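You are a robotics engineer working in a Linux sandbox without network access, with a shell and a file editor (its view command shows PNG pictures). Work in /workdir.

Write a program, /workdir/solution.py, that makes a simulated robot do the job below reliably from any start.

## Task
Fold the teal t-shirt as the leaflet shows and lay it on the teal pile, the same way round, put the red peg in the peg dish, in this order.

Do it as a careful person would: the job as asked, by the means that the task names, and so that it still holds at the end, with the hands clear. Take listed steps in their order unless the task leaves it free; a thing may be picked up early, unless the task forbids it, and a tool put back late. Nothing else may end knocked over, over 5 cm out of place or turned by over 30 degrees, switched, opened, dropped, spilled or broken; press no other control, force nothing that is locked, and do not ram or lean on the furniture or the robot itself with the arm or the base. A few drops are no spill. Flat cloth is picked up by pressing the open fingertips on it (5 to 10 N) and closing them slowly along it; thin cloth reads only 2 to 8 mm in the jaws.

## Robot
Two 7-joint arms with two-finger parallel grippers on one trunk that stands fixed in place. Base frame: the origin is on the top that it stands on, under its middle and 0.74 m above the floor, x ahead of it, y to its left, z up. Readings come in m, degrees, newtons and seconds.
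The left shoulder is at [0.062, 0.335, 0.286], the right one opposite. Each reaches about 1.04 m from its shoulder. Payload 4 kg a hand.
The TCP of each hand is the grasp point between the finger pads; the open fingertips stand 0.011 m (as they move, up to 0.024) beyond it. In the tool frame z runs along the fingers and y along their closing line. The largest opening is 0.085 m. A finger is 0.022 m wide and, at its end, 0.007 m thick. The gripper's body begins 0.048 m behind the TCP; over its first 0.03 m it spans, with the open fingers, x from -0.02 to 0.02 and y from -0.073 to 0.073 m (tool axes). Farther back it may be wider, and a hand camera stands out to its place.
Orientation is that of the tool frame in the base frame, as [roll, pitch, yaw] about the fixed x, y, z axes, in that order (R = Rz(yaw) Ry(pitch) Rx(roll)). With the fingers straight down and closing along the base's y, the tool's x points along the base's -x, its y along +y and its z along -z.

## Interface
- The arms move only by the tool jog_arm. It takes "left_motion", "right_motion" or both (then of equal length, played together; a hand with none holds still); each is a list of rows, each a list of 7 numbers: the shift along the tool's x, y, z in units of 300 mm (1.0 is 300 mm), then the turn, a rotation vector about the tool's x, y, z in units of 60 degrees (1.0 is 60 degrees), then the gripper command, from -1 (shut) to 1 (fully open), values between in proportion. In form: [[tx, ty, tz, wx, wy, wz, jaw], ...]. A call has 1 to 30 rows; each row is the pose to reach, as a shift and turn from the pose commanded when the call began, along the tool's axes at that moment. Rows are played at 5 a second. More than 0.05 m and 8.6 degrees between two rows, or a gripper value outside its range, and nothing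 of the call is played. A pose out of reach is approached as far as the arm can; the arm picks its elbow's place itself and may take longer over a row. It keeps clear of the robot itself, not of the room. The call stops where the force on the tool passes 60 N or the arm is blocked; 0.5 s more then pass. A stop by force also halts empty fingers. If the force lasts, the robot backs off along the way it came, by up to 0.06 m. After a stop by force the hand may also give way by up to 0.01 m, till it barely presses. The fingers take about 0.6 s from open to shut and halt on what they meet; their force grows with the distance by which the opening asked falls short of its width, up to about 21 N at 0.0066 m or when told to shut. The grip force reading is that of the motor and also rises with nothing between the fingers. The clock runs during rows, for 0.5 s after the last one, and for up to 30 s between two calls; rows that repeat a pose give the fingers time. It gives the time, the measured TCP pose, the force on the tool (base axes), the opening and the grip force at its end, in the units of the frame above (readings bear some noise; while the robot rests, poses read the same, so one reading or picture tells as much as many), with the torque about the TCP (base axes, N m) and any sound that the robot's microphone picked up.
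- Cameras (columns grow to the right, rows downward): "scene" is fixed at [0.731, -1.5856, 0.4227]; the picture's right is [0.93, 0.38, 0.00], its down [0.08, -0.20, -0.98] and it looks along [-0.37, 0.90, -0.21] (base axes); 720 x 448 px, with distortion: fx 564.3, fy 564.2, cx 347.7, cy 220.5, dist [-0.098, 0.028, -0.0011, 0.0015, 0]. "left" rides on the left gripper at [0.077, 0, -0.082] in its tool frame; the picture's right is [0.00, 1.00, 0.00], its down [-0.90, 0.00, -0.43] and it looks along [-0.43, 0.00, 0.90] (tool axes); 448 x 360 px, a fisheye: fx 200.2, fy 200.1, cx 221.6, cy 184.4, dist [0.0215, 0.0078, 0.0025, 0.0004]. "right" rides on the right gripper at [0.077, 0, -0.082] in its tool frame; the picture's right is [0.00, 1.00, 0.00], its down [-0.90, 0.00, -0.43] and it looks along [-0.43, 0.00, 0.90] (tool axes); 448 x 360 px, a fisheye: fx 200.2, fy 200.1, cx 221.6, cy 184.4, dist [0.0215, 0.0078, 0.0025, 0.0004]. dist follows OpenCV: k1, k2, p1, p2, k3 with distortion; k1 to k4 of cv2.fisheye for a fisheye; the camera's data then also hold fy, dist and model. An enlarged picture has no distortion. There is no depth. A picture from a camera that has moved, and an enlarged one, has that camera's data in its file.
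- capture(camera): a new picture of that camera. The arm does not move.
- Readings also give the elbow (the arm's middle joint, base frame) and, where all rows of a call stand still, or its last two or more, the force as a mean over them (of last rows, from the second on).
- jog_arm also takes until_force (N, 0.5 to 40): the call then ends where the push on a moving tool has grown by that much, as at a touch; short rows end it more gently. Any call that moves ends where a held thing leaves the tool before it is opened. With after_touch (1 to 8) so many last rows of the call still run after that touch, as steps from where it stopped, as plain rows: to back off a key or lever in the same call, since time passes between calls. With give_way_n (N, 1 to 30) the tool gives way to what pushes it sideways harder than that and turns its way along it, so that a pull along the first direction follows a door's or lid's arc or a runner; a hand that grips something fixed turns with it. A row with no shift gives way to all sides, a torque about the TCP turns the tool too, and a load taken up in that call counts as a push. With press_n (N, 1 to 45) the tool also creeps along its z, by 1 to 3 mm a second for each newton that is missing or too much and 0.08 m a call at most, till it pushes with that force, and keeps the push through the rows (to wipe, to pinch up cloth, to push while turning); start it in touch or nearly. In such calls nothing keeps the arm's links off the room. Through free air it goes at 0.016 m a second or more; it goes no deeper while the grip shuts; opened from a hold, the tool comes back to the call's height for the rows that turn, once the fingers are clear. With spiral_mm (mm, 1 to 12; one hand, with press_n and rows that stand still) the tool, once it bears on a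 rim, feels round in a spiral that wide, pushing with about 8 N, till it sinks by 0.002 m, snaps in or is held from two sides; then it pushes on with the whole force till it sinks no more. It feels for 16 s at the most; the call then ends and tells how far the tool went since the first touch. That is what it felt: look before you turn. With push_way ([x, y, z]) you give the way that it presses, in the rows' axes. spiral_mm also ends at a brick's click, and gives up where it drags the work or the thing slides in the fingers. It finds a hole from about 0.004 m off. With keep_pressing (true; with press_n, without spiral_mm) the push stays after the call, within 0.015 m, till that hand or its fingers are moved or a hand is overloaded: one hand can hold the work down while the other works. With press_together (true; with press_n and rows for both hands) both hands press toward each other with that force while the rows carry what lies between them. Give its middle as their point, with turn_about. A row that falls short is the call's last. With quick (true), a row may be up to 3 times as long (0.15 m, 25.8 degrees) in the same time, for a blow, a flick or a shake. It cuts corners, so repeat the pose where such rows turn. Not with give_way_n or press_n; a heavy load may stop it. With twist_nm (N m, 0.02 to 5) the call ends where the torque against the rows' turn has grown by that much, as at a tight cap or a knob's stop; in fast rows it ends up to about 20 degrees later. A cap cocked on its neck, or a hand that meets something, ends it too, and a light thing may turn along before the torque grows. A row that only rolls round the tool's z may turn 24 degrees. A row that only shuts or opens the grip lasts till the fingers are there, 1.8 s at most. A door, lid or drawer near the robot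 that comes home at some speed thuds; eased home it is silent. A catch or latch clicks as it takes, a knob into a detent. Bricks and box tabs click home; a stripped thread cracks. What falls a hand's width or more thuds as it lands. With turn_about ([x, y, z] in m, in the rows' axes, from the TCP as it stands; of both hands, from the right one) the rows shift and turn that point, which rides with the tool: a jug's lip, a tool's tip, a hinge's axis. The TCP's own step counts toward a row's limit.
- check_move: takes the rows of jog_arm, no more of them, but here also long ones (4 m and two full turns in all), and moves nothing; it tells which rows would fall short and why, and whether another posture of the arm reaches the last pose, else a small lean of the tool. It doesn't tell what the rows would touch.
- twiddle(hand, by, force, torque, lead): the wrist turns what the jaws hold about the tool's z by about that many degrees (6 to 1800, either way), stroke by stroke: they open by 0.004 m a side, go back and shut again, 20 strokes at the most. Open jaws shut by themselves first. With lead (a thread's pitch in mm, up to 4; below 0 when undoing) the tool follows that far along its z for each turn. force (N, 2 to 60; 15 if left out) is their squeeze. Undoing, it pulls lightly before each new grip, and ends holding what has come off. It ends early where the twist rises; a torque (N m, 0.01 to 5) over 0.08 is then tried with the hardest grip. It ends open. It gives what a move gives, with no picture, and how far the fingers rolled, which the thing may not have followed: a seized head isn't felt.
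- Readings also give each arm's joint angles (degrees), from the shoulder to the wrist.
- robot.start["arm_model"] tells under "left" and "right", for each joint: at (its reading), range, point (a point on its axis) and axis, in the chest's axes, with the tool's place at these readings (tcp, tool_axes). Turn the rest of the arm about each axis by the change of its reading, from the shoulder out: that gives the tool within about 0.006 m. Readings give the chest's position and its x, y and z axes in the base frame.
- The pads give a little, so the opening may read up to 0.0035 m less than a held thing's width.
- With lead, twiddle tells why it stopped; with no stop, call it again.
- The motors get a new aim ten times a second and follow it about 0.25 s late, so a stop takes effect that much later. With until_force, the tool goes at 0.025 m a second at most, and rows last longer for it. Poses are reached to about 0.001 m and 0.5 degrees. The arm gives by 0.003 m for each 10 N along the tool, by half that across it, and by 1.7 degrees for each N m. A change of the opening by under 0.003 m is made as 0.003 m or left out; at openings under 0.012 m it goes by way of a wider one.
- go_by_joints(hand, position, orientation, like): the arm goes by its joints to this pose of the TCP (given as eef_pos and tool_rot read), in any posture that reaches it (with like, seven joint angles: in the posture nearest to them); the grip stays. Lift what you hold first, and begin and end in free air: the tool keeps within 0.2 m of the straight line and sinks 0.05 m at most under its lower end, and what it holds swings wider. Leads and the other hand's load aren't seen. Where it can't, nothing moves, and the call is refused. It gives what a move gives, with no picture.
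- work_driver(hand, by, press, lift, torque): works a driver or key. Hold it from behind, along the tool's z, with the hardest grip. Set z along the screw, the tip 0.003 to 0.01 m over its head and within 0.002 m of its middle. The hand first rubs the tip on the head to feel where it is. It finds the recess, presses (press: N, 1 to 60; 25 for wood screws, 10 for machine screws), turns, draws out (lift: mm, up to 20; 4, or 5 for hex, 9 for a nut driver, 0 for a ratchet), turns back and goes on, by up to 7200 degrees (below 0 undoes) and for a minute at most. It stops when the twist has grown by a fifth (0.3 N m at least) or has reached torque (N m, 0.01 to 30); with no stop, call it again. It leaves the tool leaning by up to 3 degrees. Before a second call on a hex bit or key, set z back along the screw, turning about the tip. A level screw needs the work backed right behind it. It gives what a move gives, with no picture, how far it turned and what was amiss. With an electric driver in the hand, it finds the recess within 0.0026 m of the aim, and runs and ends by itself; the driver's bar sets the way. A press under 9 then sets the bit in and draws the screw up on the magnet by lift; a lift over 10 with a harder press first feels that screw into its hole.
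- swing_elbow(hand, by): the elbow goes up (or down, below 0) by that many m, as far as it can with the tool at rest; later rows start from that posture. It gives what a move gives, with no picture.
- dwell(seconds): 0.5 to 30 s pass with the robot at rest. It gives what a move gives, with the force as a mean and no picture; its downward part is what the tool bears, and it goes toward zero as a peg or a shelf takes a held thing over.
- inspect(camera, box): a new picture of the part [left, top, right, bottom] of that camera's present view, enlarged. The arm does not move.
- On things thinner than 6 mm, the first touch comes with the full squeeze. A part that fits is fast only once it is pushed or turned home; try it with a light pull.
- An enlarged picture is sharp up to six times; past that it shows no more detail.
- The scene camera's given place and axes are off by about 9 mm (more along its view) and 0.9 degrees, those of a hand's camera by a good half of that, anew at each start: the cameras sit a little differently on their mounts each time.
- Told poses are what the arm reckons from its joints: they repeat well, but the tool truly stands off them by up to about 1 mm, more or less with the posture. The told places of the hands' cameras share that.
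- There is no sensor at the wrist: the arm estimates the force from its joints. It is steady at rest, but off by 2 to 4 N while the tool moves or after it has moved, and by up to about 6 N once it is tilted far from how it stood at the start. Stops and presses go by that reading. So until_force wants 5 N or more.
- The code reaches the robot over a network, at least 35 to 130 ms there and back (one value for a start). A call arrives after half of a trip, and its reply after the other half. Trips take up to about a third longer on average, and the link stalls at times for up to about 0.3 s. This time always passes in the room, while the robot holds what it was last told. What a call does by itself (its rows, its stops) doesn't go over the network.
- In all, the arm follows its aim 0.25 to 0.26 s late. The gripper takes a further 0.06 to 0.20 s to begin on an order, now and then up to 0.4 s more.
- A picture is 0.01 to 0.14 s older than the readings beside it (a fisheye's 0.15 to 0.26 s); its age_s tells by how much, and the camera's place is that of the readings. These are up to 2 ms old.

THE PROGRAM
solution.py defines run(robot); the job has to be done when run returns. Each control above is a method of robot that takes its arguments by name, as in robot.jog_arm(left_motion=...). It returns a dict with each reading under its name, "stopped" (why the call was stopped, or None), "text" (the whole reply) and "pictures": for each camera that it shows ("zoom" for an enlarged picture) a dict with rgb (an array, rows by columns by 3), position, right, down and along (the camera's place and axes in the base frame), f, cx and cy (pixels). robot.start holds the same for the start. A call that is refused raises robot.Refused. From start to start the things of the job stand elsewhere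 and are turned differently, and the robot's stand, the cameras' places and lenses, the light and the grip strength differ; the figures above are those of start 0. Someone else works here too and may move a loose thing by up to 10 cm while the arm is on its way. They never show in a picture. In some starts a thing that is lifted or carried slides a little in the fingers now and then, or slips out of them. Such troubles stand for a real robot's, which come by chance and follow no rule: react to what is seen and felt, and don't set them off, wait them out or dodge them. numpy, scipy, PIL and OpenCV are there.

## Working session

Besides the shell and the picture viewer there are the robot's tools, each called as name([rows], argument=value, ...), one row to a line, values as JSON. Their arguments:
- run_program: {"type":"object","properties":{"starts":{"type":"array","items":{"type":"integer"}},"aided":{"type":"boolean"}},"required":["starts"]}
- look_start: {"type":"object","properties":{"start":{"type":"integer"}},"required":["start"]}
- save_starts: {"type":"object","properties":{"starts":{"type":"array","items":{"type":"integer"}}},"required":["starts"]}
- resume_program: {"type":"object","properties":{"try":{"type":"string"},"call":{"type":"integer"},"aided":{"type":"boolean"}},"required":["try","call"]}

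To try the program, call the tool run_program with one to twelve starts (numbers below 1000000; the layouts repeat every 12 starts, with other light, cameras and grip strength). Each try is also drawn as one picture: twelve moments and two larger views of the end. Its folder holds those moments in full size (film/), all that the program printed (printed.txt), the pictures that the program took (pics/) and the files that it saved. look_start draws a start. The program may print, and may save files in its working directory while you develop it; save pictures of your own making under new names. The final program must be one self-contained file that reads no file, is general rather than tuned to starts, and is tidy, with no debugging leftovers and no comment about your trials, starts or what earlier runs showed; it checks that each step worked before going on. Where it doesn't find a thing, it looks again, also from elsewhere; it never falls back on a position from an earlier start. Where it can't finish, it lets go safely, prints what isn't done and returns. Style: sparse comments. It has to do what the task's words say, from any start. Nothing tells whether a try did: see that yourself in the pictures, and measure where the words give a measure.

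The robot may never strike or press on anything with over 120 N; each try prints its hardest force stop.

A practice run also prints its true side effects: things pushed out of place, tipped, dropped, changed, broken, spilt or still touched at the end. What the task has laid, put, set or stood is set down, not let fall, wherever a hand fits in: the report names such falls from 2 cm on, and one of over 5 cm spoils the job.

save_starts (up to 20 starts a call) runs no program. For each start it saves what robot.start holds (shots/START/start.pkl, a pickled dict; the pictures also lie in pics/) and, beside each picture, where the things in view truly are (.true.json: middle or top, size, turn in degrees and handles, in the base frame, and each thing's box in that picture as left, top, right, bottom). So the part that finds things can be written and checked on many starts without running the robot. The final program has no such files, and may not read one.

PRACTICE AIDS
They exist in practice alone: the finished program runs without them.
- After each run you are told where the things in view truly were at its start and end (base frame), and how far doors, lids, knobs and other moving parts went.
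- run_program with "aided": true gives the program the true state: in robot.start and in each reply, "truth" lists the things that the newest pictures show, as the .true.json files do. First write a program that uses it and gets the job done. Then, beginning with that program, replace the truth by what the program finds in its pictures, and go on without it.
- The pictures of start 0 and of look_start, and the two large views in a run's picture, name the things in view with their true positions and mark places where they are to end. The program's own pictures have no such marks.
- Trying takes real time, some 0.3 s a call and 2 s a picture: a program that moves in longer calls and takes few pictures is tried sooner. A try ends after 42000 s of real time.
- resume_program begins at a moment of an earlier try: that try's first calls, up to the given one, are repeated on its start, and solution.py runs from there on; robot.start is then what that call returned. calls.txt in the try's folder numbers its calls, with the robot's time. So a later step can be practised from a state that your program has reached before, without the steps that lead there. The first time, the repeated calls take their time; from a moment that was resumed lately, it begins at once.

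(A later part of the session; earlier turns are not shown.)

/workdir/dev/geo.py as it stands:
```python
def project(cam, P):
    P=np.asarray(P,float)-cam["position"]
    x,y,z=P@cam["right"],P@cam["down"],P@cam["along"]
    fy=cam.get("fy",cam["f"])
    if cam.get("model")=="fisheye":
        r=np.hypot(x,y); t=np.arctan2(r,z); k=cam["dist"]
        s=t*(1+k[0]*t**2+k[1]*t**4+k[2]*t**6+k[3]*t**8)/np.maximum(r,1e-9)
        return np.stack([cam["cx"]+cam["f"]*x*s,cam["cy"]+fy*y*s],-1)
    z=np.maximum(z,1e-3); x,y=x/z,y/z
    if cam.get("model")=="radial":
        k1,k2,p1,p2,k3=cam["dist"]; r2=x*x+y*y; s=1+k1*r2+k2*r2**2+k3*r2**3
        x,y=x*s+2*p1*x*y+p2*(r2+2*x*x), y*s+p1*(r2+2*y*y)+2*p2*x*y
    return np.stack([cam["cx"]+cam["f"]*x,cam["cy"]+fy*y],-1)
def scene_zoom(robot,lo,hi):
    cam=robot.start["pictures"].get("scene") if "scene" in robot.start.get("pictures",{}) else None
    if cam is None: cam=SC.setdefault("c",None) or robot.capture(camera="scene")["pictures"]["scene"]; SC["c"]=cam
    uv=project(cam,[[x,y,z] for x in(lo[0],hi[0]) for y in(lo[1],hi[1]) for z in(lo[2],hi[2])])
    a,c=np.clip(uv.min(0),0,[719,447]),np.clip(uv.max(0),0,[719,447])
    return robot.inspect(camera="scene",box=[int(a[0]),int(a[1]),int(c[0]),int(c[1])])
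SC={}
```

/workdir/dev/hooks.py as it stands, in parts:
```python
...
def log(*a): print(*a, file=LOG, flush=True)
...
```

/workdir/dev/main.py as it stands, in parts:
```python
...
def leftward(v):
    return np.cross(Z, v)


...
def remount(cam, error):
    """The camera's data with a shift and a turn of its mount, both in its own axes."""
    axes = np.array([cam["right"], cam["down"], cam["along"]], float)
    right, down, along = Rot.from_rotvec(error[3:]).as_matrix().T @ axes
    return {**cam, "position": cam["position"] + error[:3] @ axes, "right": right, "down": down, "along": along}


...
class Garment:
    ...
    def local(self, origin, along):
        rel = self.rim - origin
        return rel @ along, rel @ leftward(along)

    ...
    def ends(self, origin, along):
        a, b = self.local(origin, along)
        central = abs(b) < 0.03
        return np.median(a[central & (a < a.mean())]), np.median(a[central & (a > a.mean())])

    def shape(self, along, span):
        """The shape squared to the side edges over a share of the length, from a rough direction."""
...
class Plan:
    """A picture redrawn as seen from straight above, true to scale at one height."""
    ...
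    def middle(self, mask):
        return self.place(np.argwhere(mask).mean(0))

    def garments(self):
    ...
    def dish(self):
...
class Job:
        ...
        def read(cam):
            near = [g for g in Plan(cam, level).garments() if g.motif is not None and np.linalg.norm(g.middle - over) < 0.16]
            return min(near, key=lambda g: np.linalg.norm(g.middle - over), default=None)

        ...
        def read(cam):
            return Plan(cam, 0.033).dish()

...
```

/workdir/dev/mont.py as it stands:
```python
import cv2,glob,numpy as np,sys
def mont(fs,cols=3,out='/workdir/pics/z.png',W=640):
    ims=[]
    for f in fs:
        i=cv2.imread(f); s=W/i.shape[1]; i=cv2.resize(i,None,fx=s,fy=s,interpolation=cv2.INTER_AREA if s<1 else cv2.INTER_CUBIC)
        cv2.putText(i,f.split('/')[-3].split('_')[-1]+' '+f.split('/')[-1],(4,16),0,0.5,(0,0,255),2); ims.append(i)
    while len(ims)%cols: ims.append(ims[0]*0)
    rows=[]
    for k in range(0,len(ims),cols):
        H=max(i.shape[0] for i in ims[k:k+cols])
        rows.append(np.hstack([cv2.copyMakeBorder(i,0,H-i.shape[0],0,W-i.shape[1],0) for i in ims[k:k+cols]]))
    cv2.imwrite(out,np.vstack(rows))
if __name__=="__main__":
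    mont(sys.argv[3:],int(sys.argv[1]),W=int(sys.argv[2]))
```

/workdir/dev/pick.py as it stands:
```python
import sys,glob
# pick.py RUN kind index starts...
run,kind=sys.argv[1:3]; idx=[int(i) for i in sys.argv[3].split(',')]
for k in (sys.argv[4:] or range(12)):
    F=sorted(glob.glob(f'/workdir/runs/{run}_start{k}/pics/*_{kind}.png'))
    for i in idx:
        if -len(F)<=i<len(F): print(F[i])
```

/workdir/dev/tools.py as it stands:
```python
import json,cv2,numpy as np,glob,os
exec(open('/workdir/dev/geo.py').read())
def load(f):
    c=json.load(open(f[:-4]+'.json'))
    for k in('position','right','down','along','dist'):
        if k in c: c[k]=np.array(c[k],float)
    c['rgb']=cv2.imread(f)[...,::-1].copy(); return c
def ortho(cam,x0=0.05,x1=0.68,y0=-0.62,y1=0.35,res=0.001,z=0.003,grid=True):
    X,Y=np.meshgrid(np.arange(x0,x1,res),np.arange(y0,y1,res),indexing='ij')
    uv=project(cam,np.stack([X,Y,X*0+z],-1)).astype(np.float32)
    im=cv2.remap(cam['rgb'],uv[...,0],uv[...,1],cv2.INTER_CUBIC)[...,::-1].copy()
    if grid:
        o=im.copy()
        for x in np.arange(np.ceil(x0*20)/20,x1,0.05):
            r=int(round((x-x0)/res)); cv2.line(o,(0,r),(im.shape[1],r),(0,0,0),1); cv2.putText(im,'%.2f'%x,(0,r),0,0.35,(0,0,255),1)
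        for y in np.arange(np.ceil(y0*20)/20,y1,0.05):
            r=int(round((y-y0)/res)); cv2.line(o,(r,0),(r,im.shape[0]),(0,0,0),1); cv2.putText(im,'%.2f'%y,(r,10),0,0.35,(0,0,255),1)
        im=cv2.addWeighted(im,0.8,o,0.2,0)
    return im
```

View /workdir/pics/z.png

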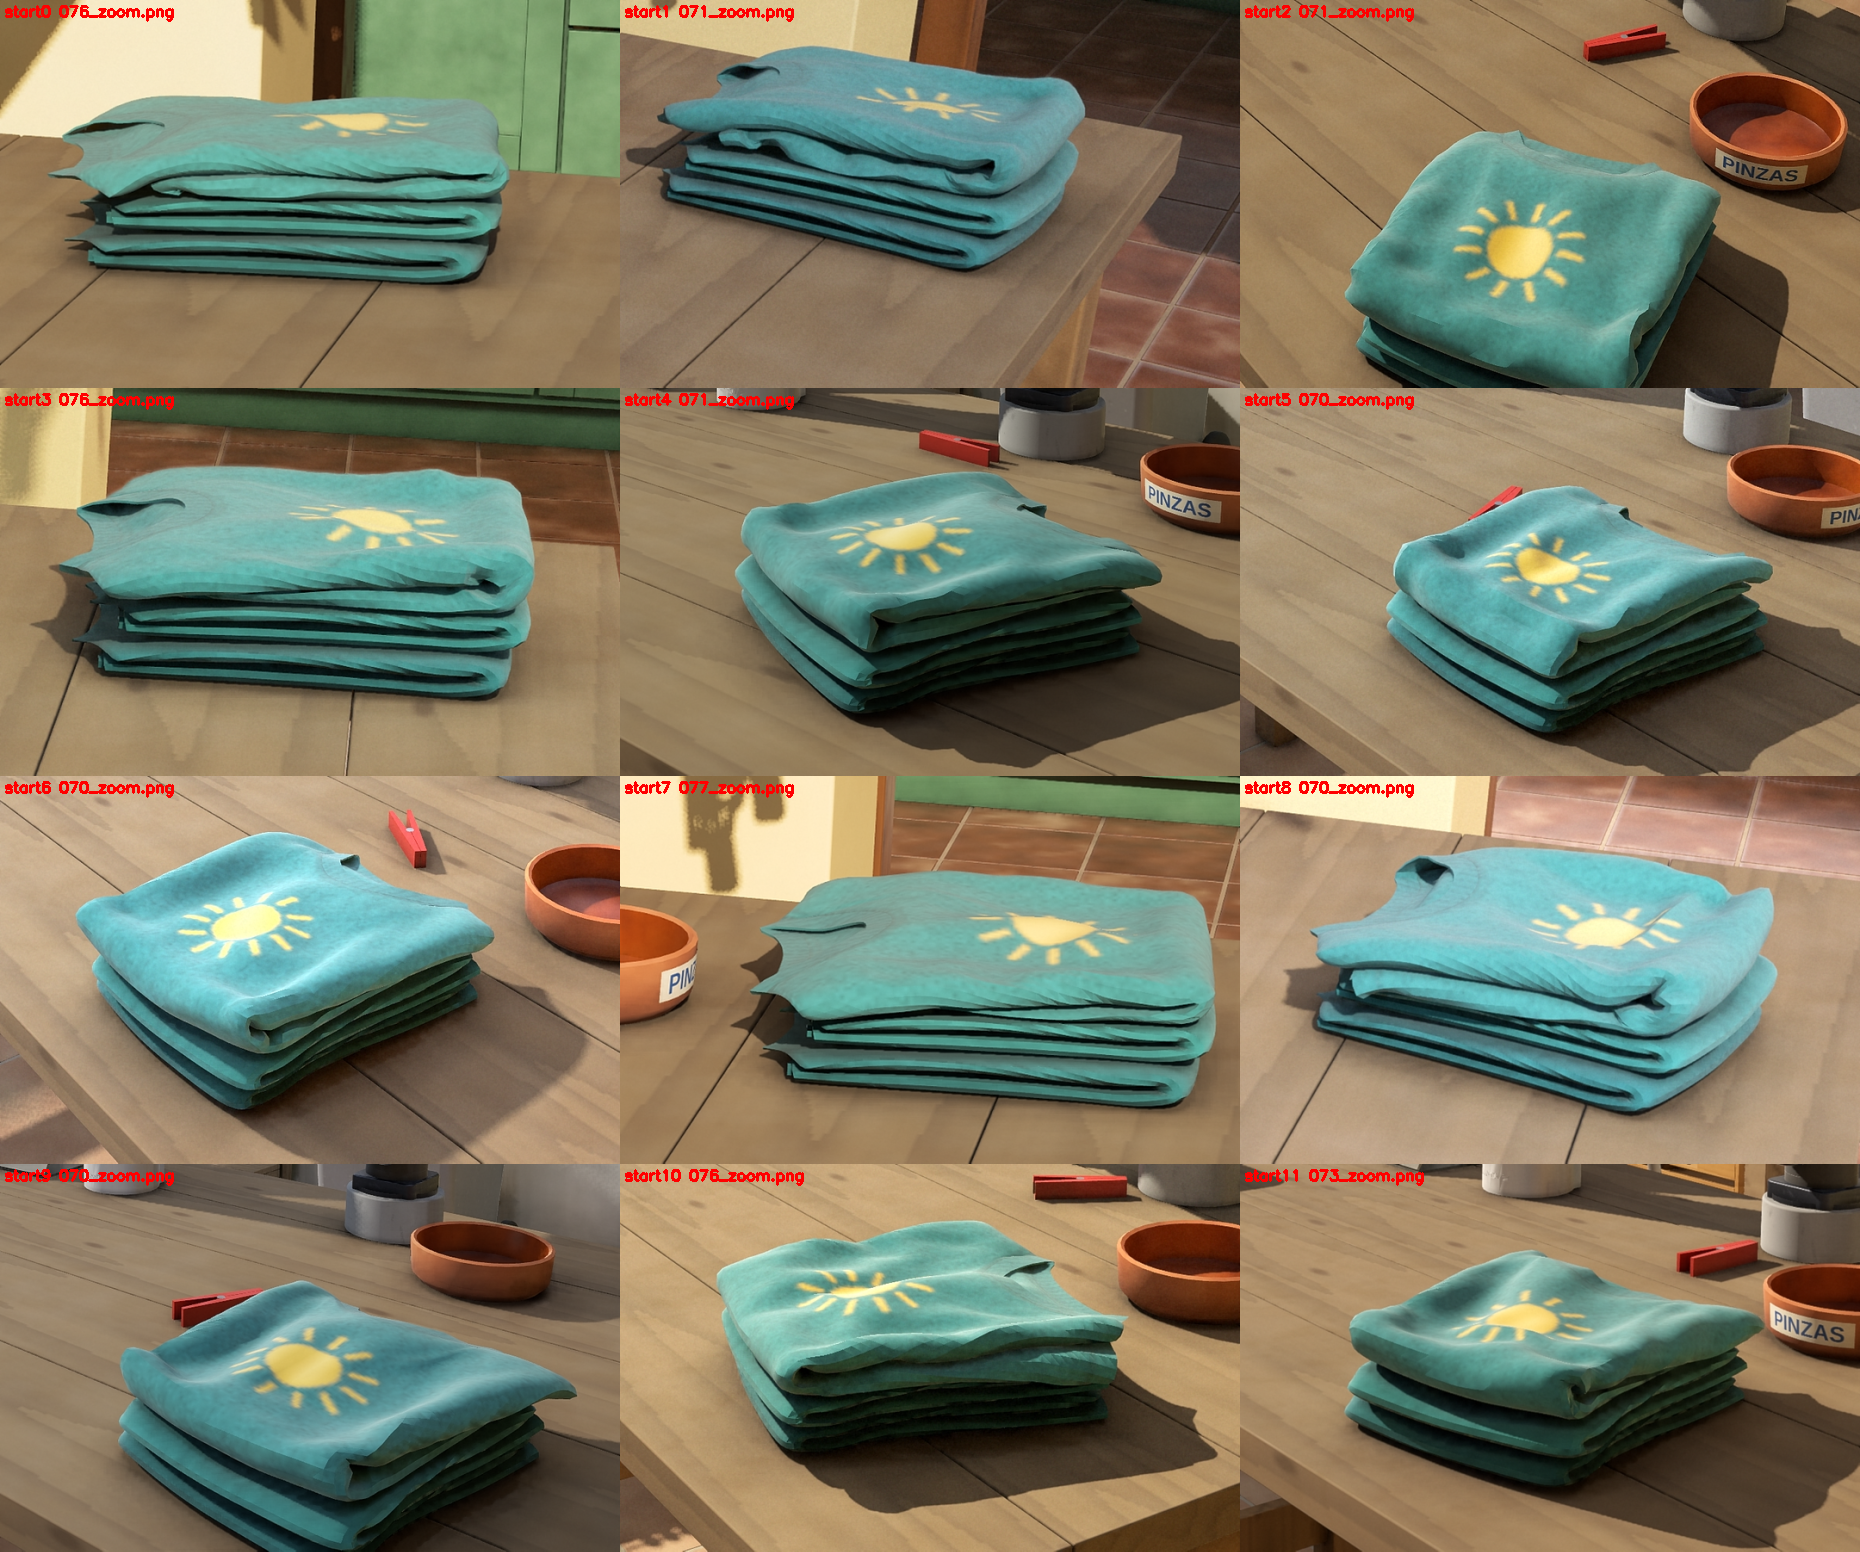

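```bash
cd /workdir/dev; cat > vt2.py <<'EOF'
import sys,glob,json,re; sys.path.insert(0,'/workdir/dev')
from tools import load, ortho
exec('\n'.join(l for l in open('/workdir/dev/main.py').read().split('\n')))
np.set_printoptions(precision=1,suppress=True,linewidth=220)
def pics(run,k,kind): return sorted(glob.glob(f'/workdir/runs/{run}_start{k}/pics/*_{kind}.png'))
def logs(run,k): return open(f'/workdir/runs/{run}_start{k}/log.txt').read().split('\n')
def mount(run,k): return np.array([float(x) for x in re.search(r'\[(.*?)\]',[l for l in logs(run,k) if l.startswith('mount')][0]).group(1).split()])
def truth(k):
    T=json.load(open(f'/workdir/shots/{k%12}/pics/000_scene.true.json'))['things']
    return {t['name']:t for t in sorted(T,key=lambda t:t['centre'][2])}
def prof(g,o,u,A):
    a,b=g.local(o,u); r=[]
    for s in(1,-1):
        r.append([ (np.max(s*b[abs(a-x)<0.004]) if (abs(a-x)<0.004).any() else 0) for x in A])
    return (np.array(r)*1e3).round().astype(int)
def cam(run,k,i): return remount(load(pics(run,k,'right')[i]),mount(run,k))
def nearest(c,level,p): return min(Plan(c,level).garments(),key=lambda g:np.linalg.norm(g.middle[:2]-p[:2]))
EOF
cat > t1.py <<'EOF'
exec(open('vt2.py').read())
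A=np.array([0.02,0.04,0.06,0.1,0.14,0.18,0.22,0.26,0.3,0.34,0.38,0.41])
B=np.array([-0.085,-0.07,-0.05,-0.02,0.01,0.04,0.07,0.09,0.1])
for k in range(12):
    print(logs('011',k)[0])
    g=nearest(cam('011',k,6),0.008,np.array([0.36,-0.2])); s=g.shape(X,(0.5,0.93)); o=g.motif+s.along*g.ends(g.motif,s.along)[0]
    print('  S1 L',prof(g,o,s.along,A)[0])
    g=nearest(cam('011',k,8),0.01,np.array([0.36,-0.2])); s=g.shape(X,(0.25,0.75)); o=g.motif+s.along*g.ends(g.motif,s.along)[0]
    p=prof(g,o,s.along,A); 
    t=truth(k)['folded teal t-shirt']; d=Rot.from_euler('z',t['yaw']-90,degrees=True).apply(X); c=np.array([*t['centre'][:2],0])
    g=nearest(cam('011',k,9),0.058,c); q=prof(g,c,d,B)
    print('  S2 L',p[0],'  end L',q[0],'ends',np.array(g.ends(c,d))*1e3); print('  S2 R',p[1],'  end R',q[1], 'sun',(g.motif-c)@d*1e3,(g.motif-c)@leftward(d)*1e3)
    if k<2:
        g=nearest(cam('011',k,7),0.033,c); print('  pile',prof(g,c,d,B),np.array(g.ends(c,d))*1e3)
EOF
python3 t1.py; python3 mont.py 6 300 $(python3 pick.py 011 zoom 4)
```

```text
0 {'CREASES': {1: 0.081, -1: 0.088}, 'SECOND_PULL': 0.012, 'MIDDLE_PINCH': 0.06, 'MIDDLE_SPREAD': 0.042, 'TRAIL': 0.02, 'TOE_IN': 0, 'PAT': True, 'COLLAR_GRIP': 0.048}
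  S1 L [79 78 79 78 79 78 78 77 76 78 80 82]
  S2 L [86 86 86 85 85 84 84 83 82 83 82 82]   end L [89 91 91 89 86 85 85 84 83] ends [-104.8  108. ]
  S2 R [90 89 89 89 86 86 87 86 85 84 85 85]   end R [100 101 100  94  91  89  88  84  83] sun 28.57489102765176 0.506703352422034
  pile [[87 88 88 89 88 87 87 85 83]
 [91 93 91 91 92 90 90 86 81]] [-96.6 109.2]
1 {'CREASES': {1: 0.074, -1: 0.082}, 'SECOND_PULL': 0.012, 'MIDDLE_PINCH': 0.07, 'MIDDLE_SPREAD': 0.042, 'TRAIL': 0.02, 'TOE_IN': 5, 'PAT': False, 'COLLAR_GRIP': 0.06}
  S1 L [73 73 73 75 76 76 75 74 73 73 75 74]
  S2 L [78 78 78 80 81 81 82 82 81 80 80 80]   end L [90 92 91 89 89 87 82 86 85] ends [-107.  106.]
  S2 R [82 84 83 83 83 83 83 83 82 81 80 83]   end R [81 83 85 84 82 81 81 81 77] sun 27.589836660617095 5.54446460980032
  pile [[89 89 90 91 90 89 88 85 83]
 [90 91 90 89 89 87 88 84 79]] [-100.  109.]
2 {'CREASES': {1: 0.081, -1: 0.088}, 'SECOND_PULL': 0.024, 'MIDDLE_PINCH': 0.08, 'MIDDLE_SPREAD': 0.042, 'TRAIL': 0.02, 'TOE_IN': 0, 'PAT': False, 'COLLAR_GRIP': 0.06}
  S1 L [86 84 83 85 84 82 82 81 79 80 79 79]
  S2 L [ 95  96  97  98  98  98  97  97  97  97  99 100]   end L [96 98 97 96 95 94 91 91 91] ends [-103.1  112.5]
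  S2 R [87 88 88 88 85 87 86 86 85 84 82 86]   end R [ 92  99 101 100  97  94  93  93  93] sun 29.93019670196978 -4.407083020303962
3 {'CREASES': {1: 0.074, -1: 0.082}, 'SECOND_PULL': 0.024, 'MIDDLE_PINCH': 0.06, 'MIDDLE_SPREAD': 0.042, 'TRAIL': 0.05, 'TOE_IN': 0, 'PAT': True, 'COLLAR_GRIP': 0.048}
  S1 L [75 74 75 76 76 75 74 73 73 72 73 73]
  S2 L [88 89 89 89 89 88 87 87 86 86 88 89]   end L [100 101 101  95  92  87  82  80  80] ends [-104.4  111.2]
  S2 R [80 80 80 78 77 74 72 74 74 74 72 77]   end R [95 95 94 93 91 88 86 81 79] sun 32.43716870990505 -5.269275552631366
4 {'CREASES': {1: 0.081, -1: 0.088}, 'SECOND_PULL': 0.012, 'MIDDLE_PINCH': 0.07, 'MIDDLE_SPREAD': 0.042, 'TRAIL': 0.05, 'TOE_IN': 5, 'PAT': False, 'COLLAR_GRIP': 0.06}
  S1 L [83 82 81 81 82 79 77 76 76 78 77 76]
  S2 L [80 81 82 81 82 83 81 79 78 83 84 80]   end L [94 95 96 94 90 89 88 84 84] ends [-104.5  107.8]
  S2 R [92 92 91 90 88 88 87 86 85 83 83 84]   end R [84 85 86 85 83 81 81 82 79] sun 32.102268006807314 7.813005055207196
5 {'CREASES': {1: 0.074, -1: 0.082}, 'SECOND_PULL': 0.012, 'MIDDLE_PINCH': 0.08, 'MIDDLE_SPREAD': 0.042, 'TRAIL': 0.05, 'TOE_IN': 0, 'PAT': False, 'COLLAR_GRIP': 0.048}
  S1 L [75 75 74 74 73 71 70 70 70 70 70 68]
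  S2 L [81 81 80 80 82 85 85 84 82 81 82 82]   end L [83 83 83 82 81 79 80 78 76] ends [-104.  110.]
  S2 R [81 81 81 79 78 75 76 77 79 79 79 79]   end R [100 100  99  94  88  83  84  80  79] sun 31.334653465346584 -1.0712871287129055
6 {'CREASES': {1: 0.081, -1: 0.088}, 'SECOND_PULL': 0.024, 'MIDDLE_PINCH': 0.06, 'MIDDLE_SPREAD': 0.056, 'TRAIL': 0.02, 'TOE_IN': 5, 'PAT': False, 'COLLAR_GRIP': 0.048}
  S1 L [80 81 81 82 82 80 81 81 82 81 81 81]
  S2 L [92 93 94 93 92 92 91 91 92 91 91 92]   end L [97 98 99 96 95 91 89 88 86] ends [-101.5  111.9]
  S2 R [85 85 86 85 84 84 86 86 86 85 85 86]   end R [100 102 103  99  95  92  90  90  90] sun 34.542043390766 -2.6055364258398814
7 {'CREASES': {1: 0.074, -1: 0.082}, 'SECOND_PULL': 0.024, 'MIDDLE_PINCH': 0.07, 'MIDDLE_SPREAD': 0.056, 'TRAIL': 0.02, 'TOE_IN': 0, 'PAT': True, 'COLLAR_GRIP': 0.06}
  S1 L [73 74 74 75 75 73 72 71 70 71 71 70]
  S2 L [86 86 86 85 85 84 83 85 86 86 87 87]   end L [ 93 103 108 102  94  88  83  81  77] ends [-105.6  106.5]
  S2 R [81 82 84 83 80 80 80 80 81 79 79 78]   end R [99 98 96 95 90 86 85 83 83] sun 28.30386887823439 -1.612625841593046
8 {'CREASES': {1: 0.081, -1: 0.088}, 'SECOND_PULL': 0.012, 'MIDDLE_PINCH': 0.08, 'MIDDLE_SPREAD': 0.056, 'TRAIL': 0.02, 'TOE_IN': 0, 'PAT': False, 'COLLAR_GRIP': 0.06}
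  S1 L [86 86 83 82 84 85 83 82 82 82 83 85]
  S2 L [91 91 92 92 92 93 92 91 91 90 92 92]   end L [ 99 101 100  97  93  89  91  93  87] ends [-107.   109.1]
  S2 R [85 88 89 89 88 87 86 87 86 85 85 86]   end R [108 107 106 102  96  93  90  86  87] sun 30.714903538376117 1.6093373935168842
9 {'CREASES': {1: 0.074, -1: 0.082}, 'SECOND_PULL': 0.012, 'MIDDLE_PINCH': 0.06, 'MIDDLE_SPREAD': 0.056, 'TRAIL': 0.05, 'TOE_IN': 0, 'PAT': False, 'COLLAR_GRIP': 0.048}
  S1 L [75 77 76 75 77 77 77 77 76 76 76 75]
  S2 L [82 82 83 85 84 85 85 86 86 85 83 83]   end L [107 107 104  97  92  87  84  81  78] ends [-103.6  109.7]
  S2 R [83 85 84 81 80 81 82 82 82 82 85 86]   end R [98 97 98 95 90 88 84 85 85] sun 29.982320446818957 -1.85160912513334
10 {'CREASES': {1: 0.081, -1: 0.088}, 'SECOND_PULL': 0.024, 'MIDDLE_PINCH': 0.07, 'MIDDLE_SPREAD': 0.056, 'TRAIL': 0.05, 'TOE_IN': 0, 'PAT': True, 'COLLAR_GRIP': 0.048}
  S1 L [83 84 84 83 83 82 82 80 77 76 81 81]
  S2 L [92 93 92 89 90 92 93 92 91 89 89 88]   end L [104 108 106 101  97  93  89  86  86] ends [-104.3  109.7]
  S2 R [85 83 85 84 84 84 85 86 86 85 86 86]   end R [108 107 104 100  96  91  88  87  85] sun 33.55177903741796 -1.6313594038157022
11 {'CREASES': {1: 0.074, -1: 0.082}, 'SECOND_PULL': 0.024, 'MIDDLE_PINCH': 0.08, 'MIDDLE_SPREAD': 0.056, 'TRAIL': 0.05, 'TOE_IN': 5, 'PAT': False, 'COLLAR_GRIP': 0.06}
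  S1 L [76 75 72 73 72 73 74 73 73 72 72 71]
  S2 L [91 90 90 87 87 86 86 86 87 87 88 87]   end L [98 97 92 89 87 86 83 80 77] ends [-99.4 109.2]
  S2 R [80 81 79 80 79 76 76 77 78 79 80 82]   end R [91 92 91 90 86 83 84 85 84] sun 30.57426125213458 -3.08626891684277
```

View /workdir/pics/z.png

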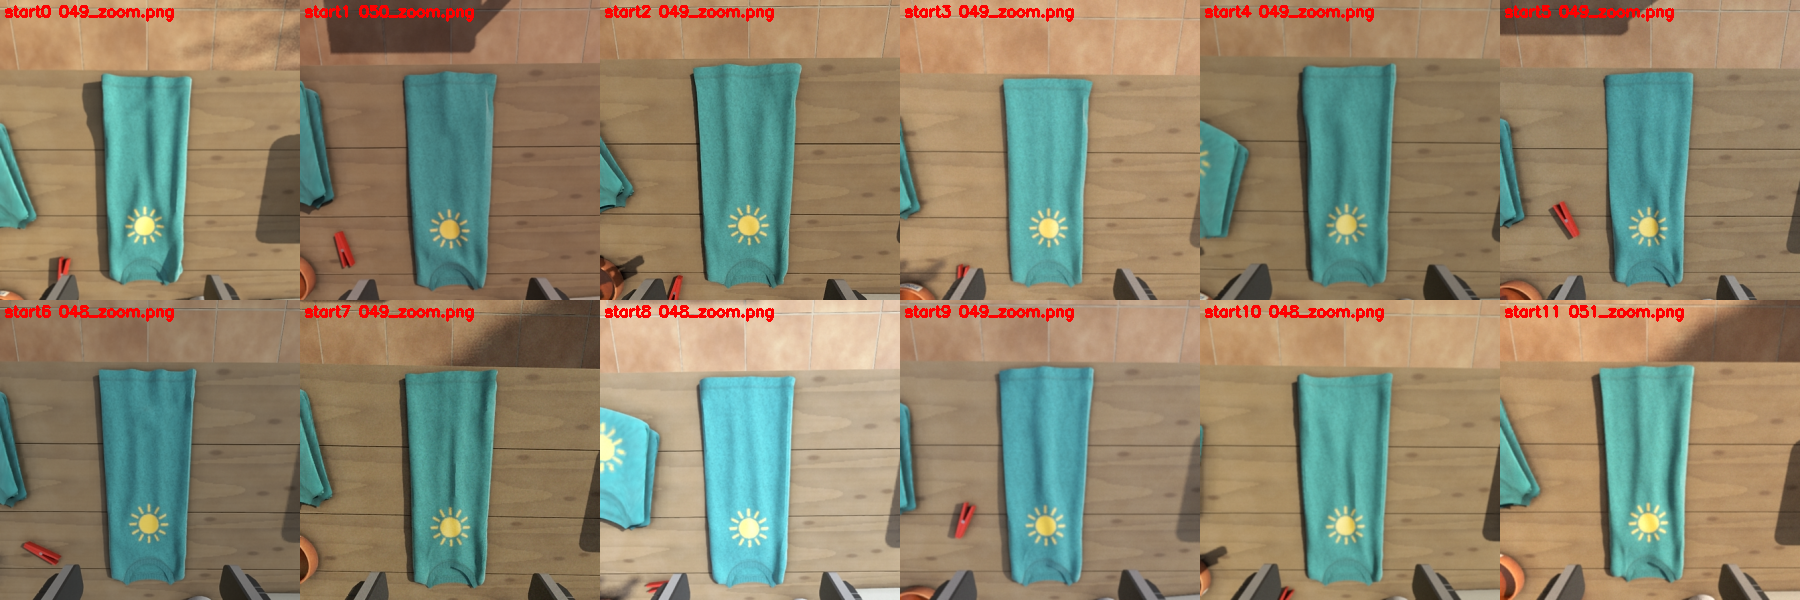

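```bash
cd /workdir/dev; python3 mont.py 4 470 $(python3 pick.py 011 zoom -6,-5,-4,-3,-1 0 3 | sed -n '1p;2p;4p;5p;6p;7p;9p;10p') $(python3 pick.py 011 zoom -6,-5,-3,-1 7 10); for k in $(seq 0 11); do grep -E "^(shut|up|low|there|lay1|lay2|pat) " ../runs/011_start$k/log.txt | sed -E 's/^([a-z0-9]+) .* w=([0-9.]+) .* w=([0-9.]+) .*/\1 \2 \3/' | awk '{printf "%s %.1f/%.1f  ", $1,$2*1000,$3*1000}'; echo; done; grep -E "^pat" ../runs/011_start0/log.txt | cut -c1-250;  tail -1 ../runs/011_start0/log.txt | cut -c1-300
```

```text
shut 5.7/4.9  up 5.3/4.6  low 4.9/4.2  shut 6.1/4.2  up 6.1/4.2  low 6.1/4.2  shut 7.2/8.4  up 7.2/8.0  there 7.2/7.6  lay1 7.2/7.6  lay2 7.2/7.6  pat 50.2/50.5  pat 50.2/50.5  
shut 5.6/5.3  up 5.3/5.3  low 5.3/5.3  shut 6.3/7.7  up 3.5/7.3  low 3.5/6.6  shut 8.4/8.8  up 8.4/8.4  there 8.4/8.4  lay1 8.4/8.0  lay2 8.4/8.0  
shut 6.3/6.3  up 5.9/5.9  low 4.9/5.3  shut 4.6/4.6  up 4.6/4.6  low 4.6/4.6  shut 7.7/7.7  up 7.7/7.7  there 7.7/7.7  lay1 7.7/7.7  lay2 7.7/7.7  
shut 5.6/5.2  up 5.6/5.6  low 5.6/5.6  shut 5.2/5.6  up 4.8/5.6  low 4.8/5.6  shut 8.0/8.8  up 7.2/8.0  there 7.2/8.0  lay1 7.2/8.0  lay2 7.2/8.0  pat 49.6/50.0  pat 49.6/50.0  
shut 4.9/5.6  up 4.9/4.9  low 4.9/4.9  shut 5.2/5.6  up 4.9/3.2  low 4.9/3.2  shut 8.5/8.5  up 7.9/7.9  there 7.9/7.6  lay1 7.9/7.6  lay2 7.9/7.6  
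shut 4.8/6.4  up 4.3/6.4  low 4.3/6.0  shut 5.2/4.8  up 4.8/5.2  low 4.8/5.2  shut 9.9/9.2  up 9.7/8.4  there 9.7/8.4  lay1 9.2/8.4  lay2 9.7/8.4  
shut 4.0/5.0  up 4.0/5.0  low 4.0/5.0  shut 4.3/4.3  up 4.0/4.0  low 4.3/4.0  shut 7.3/7.3  up 7.3/7.3  there 7.3/7.3  lay1 7.3/7.3  lay2 7.3/7.3  
shut 4.8/4.8  up 4.8/4.8  low 4.8/4.8  shut 4.8/4.4  up 4.8/4.4  low 4.8/4.4  shut 7.6/7.6  up 7.6/7.2  there 7.6/7.2  lay1 7.2/6.8  lay2 7.2/7.2  pat 50.0/50.0  pat 50.0/50.0  
shut 4.8/5.7  up 4.8/5.1  low 4.8/5.1  shut 6.3/6.3  up 4.5/3.3  low 4.5/3.3  shut 8.7/8.4  up 8.4/8.4  there 8.4/8.4  lay1 8.1/8.1  lay2 8.1/8.1  
shut 4.0/5.2  up 4.0/5.2  low 4.0/5.2  shut 3.2/4.8  up 3.2/3.2  low 3.2/3.2  shut 8.0/7.2  up 7.6/7.2  there 7.6/7.2  lay1 7.6/7.2  lay2 7.6/7.2  
shut 5.6/6.6  up 5.3/3.5  low 5.3/3.5  shut 6.3/3.2  up 4.6/3.2  low 4.6/3.2  shut 8.8/8.4  up 8.4/8.0  there 8.4/8.0  lay1 8.4/7.7  lay2 8.4/7.7  pat 50.0/50.4  pat 50.0/50.4  
shut 3.9/5.1  up 3.9/4.8  low 3.9/4.8  shut 4.5/4.5  up 4.5/4.5  low 4.5/4.5  shut 8.4/8.1  up 8.1/7.5  there 7.5/7.5  lay1 7.5/7.5  lay2 7.5/7.5  
pat t=97.5 | l [0.439  0.2478 0.0772] F[0.  0.6 0. ] w=0.0502 g=0.5 q[ 38  39  54 122 -62  53 -45] | r [0.4676 0.0993 0.0753] F[ 0.   1.8 -0.8] w=0.0505 g=0.2 q[   4   60  -54   89   33   37 -138] rt=2050
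pat t=100.9 | l [0.3511 0.23   0.0775] F[-0.7 -0.6  0. ] w=0.0502 g=0.0 q[ 46  32  56 137 -66  44 -39] | r [0.3801 0.0824 0.0759] F[1.4 0.7 2.1] w=0.0505 g=0.2 q[   6   52  -51  106   33   24 -147] rt=2120
peg down t=123.7 | l [0.3614 0.4795 0.2792] F[0.  0.2 0.1] w=0.0847 g=0.1 q[ 22   8  55 107  -7  69  36] | r [0.0709 0.1782 0.0306] F[ 1.  -1.2 -0.1] w=0.0167 g=21.4 q[  60   59  -52   92   54   58 -130] rt=2213
```

View /workdir/pics/z.png

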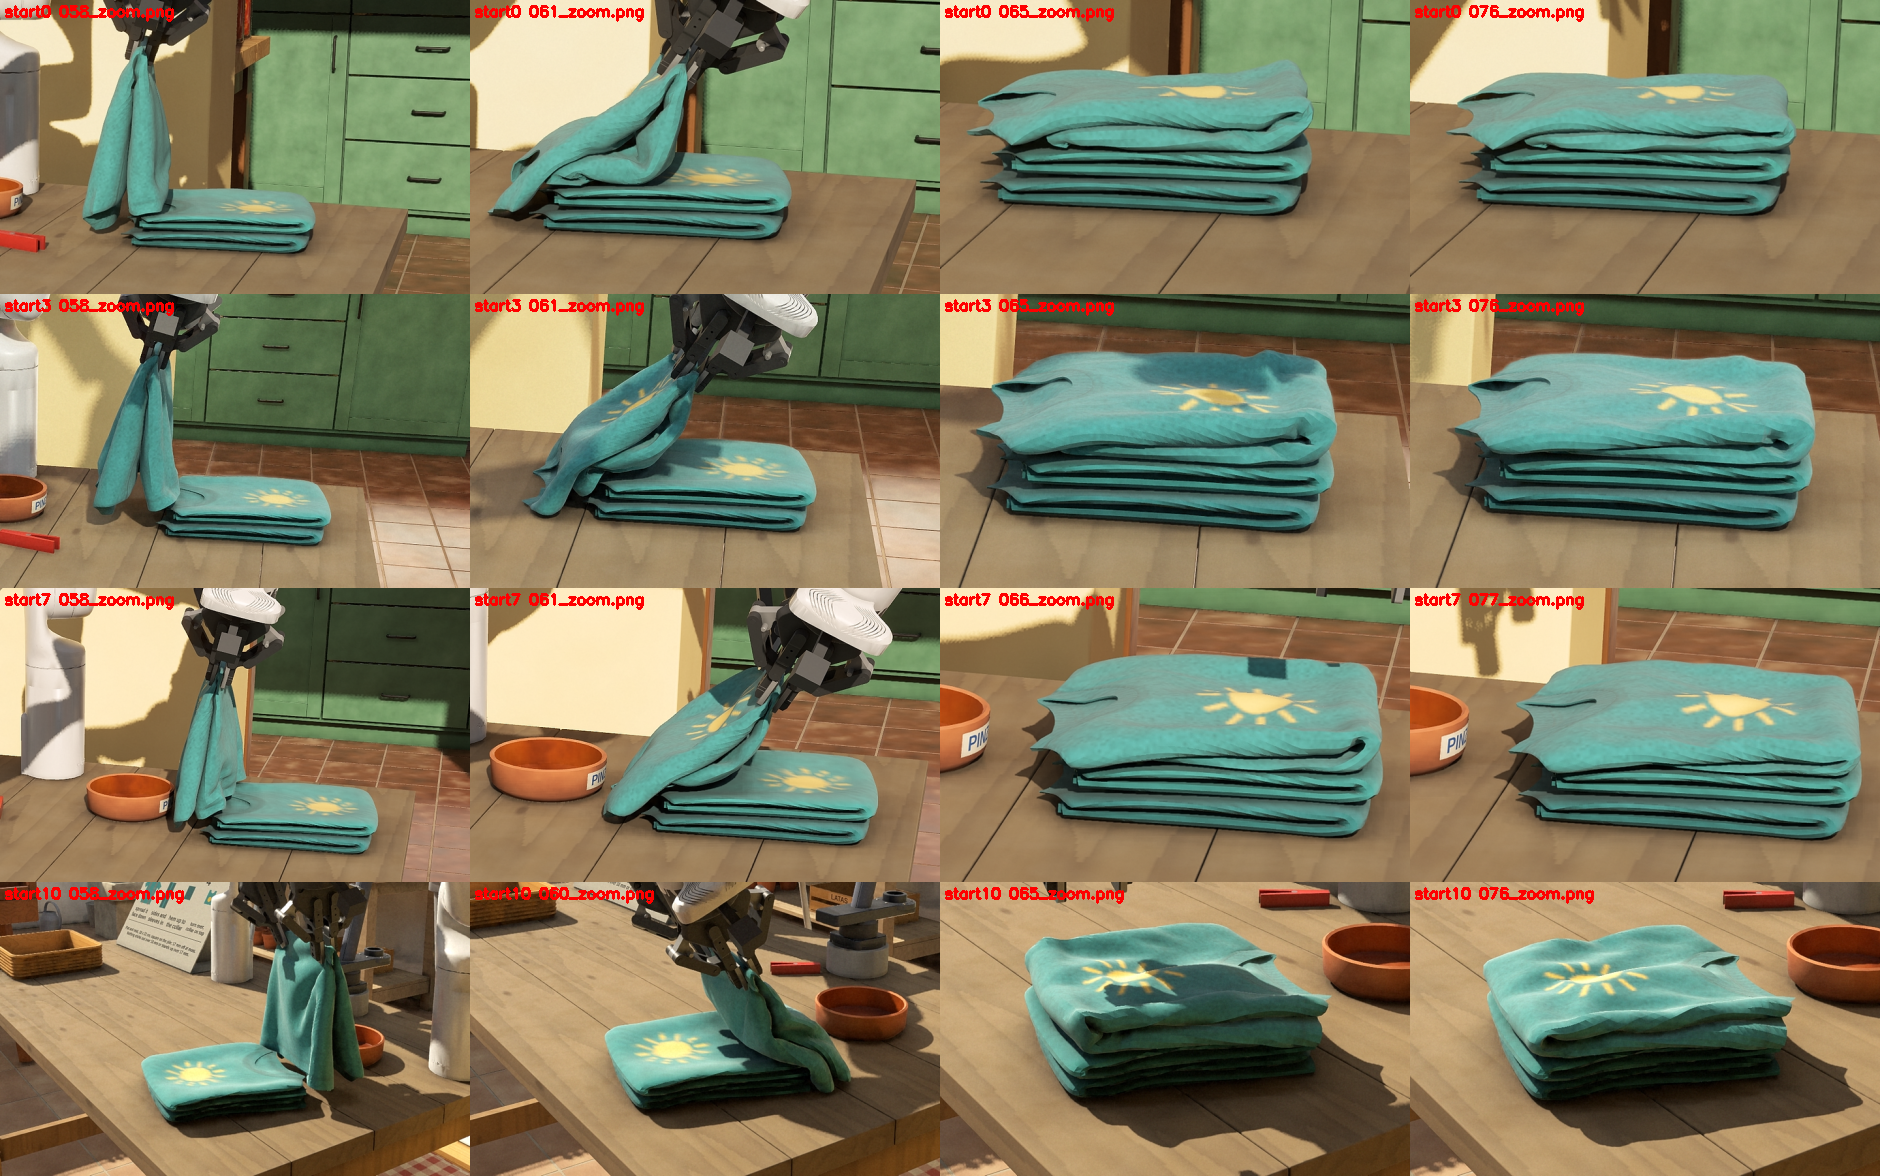

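```bash
cd /workdir/dev; cat > t2.py <<'EOF'
exec(open('vt2.py').read())
tiles=[]
for run in('011','010'):
  for k in range(12):
    if run=='010' and k in(0,5,9): continue
    d=np.array([*truth(k)['peg dish']['centre'][:2],0]); row=[]; out=[]
    for i in (-1,-4 if run=='011' else 7):
        c=cam(run,k,i); dd=Plan(c,0.033).dish()
        P=Plan(c,0.02,(d-0.07,d+0.07)); yy,xx=np.indices(P.r.shape); rr=np.hypot(yy-70,xx-70)
        h=(P.g-P.b)/np.maximum(P.r-P.g,10); red=(P.r-P.g)/(P.r+P.g+20)
        ref=np.median(h[(rr>48)&(rr<60)&(red>0.19)])
        s=(P.r-P.g)-2.5*(P.g-P.b)
        m=(rr<46)&(h<ref-0.15)&(P.r-P.g>0.8*np.median((P.r-P.g)[(rr<58)]))
        m=ndimage.binary_opening(m,iterations=2)
        out.append(f"dish err {None if dd is None else ((dd-d)[:2]*1e3).round()} ref {ref:.2f} area {m.sum():4d}")
        im=np.dstack([P.b,P.g,P.r]).astype(np.uint8); row+= [im, cv2.cvtColor(np.clip((h-ref+0.4)*400,0,255).astype(np.uint8),cv2.COLOR_GRAY2BGR)]
    print(run,k,' | '.join(out)); tiles.append(np.hstack([r[:140,:140] for r in row]))
while len(tiles)%3: tiles.append(tiles[0]*0)
cv2.imwrite('/workdir/pics/z.png',np.vstack([np.hstack(tiles[i:i+3]) for i in range(0,len(tiles),3)]))
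EOF
python3 t2.py
```

```text
011 0 dish err [-1. -1.] ref 0.39 area 3215 | dish err [-1. -1.] ref 0.44 area 2816
011 1 dish err [-1.  1.] ref 0.32 area 1460 | dish err [0. 1.] ref 0.40 area   92
011 2 dish err [-0.  2.] ref 0.34 area 1233 | dish err [-0.  4.] ref 0.46 area  124
011 3 dish err [-2. -0.] ref 0.37 area 1509 | dish err [ 0. -1.] ref 0.42 area 1430
011 4 dish err [-0. -0.] ref 0.41 area 1653 | dish err [0. 0.] ref 0.45 area  229
011 5 dish err [-1. -0.] ref 0.40 area 1767 | dish err [ 2. -3.] ref 0.46 area 1528
011 6 dish err [-0.  2.] ref 0.43 area 2977 | dish err [-1.  4.] ref 0.45 area 1390
011 7 dish err [-0.  1.] ref 0.36 area 2801 | dish err [-2.  2.] ref 0.52 area 1258
011 8 dish err [-1. -2.] ref 0.33 area 2090 | dish err [-1. -1.] ref 0.42 area 1383
011 9 dish err [-0. -1.] ref 0.35 area 4152 | dish err [2. 0.] ref 0.37 area 3451
011 10 dish err [0. 2.] ref 0.39 area 1436 | dish err [-0.  0.] ref 0.47 area    0
011 11 dish err [1. 3.] ref 0.36 area 1908 | dish err [0. 5.] ref 0.46 area  231
010 1 dish err [-1.  1.] ref 0.32 area 1498 | dish err [0. 1.] ref 0.40 area  209
010 2 dish err [-0.  1.] ref 0.35 area 1222 | dish err [0. 3.] ref 0.47 area  201
010 3 dish err [-2.  1.] ref 0.37 area 1503 | dish err [-3.  1.] ref 0.43 area 1289
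010 4 dish err [-1. -1.] ref 0.40 area 1609 | dish err [0. 1.] ref 0.48 area 1010
010 6 dish err [0. 2.] ref 0.43 area 3245 | dish err [-1.  2.] ref 0.47 area 2239
010 7 dish err [-2.  1.] ref 0.34 area 2758 | dish err [-1.  0.] ref 0.52 area 1590
010 8 dish err [-2. -2.] ref 0.34 area 2395 | dish err [-2. -0.] ref 0.42 area 1455
010 10 dish err [-0.  2.] ref 0.39 area 1448 | dish err [-0.  0.] ref 0.47 area    0
010 11 dish err [0. 3.] ref 0.34 area 2620 | dish err [-1.  4.] ref 0.46 area  185
```

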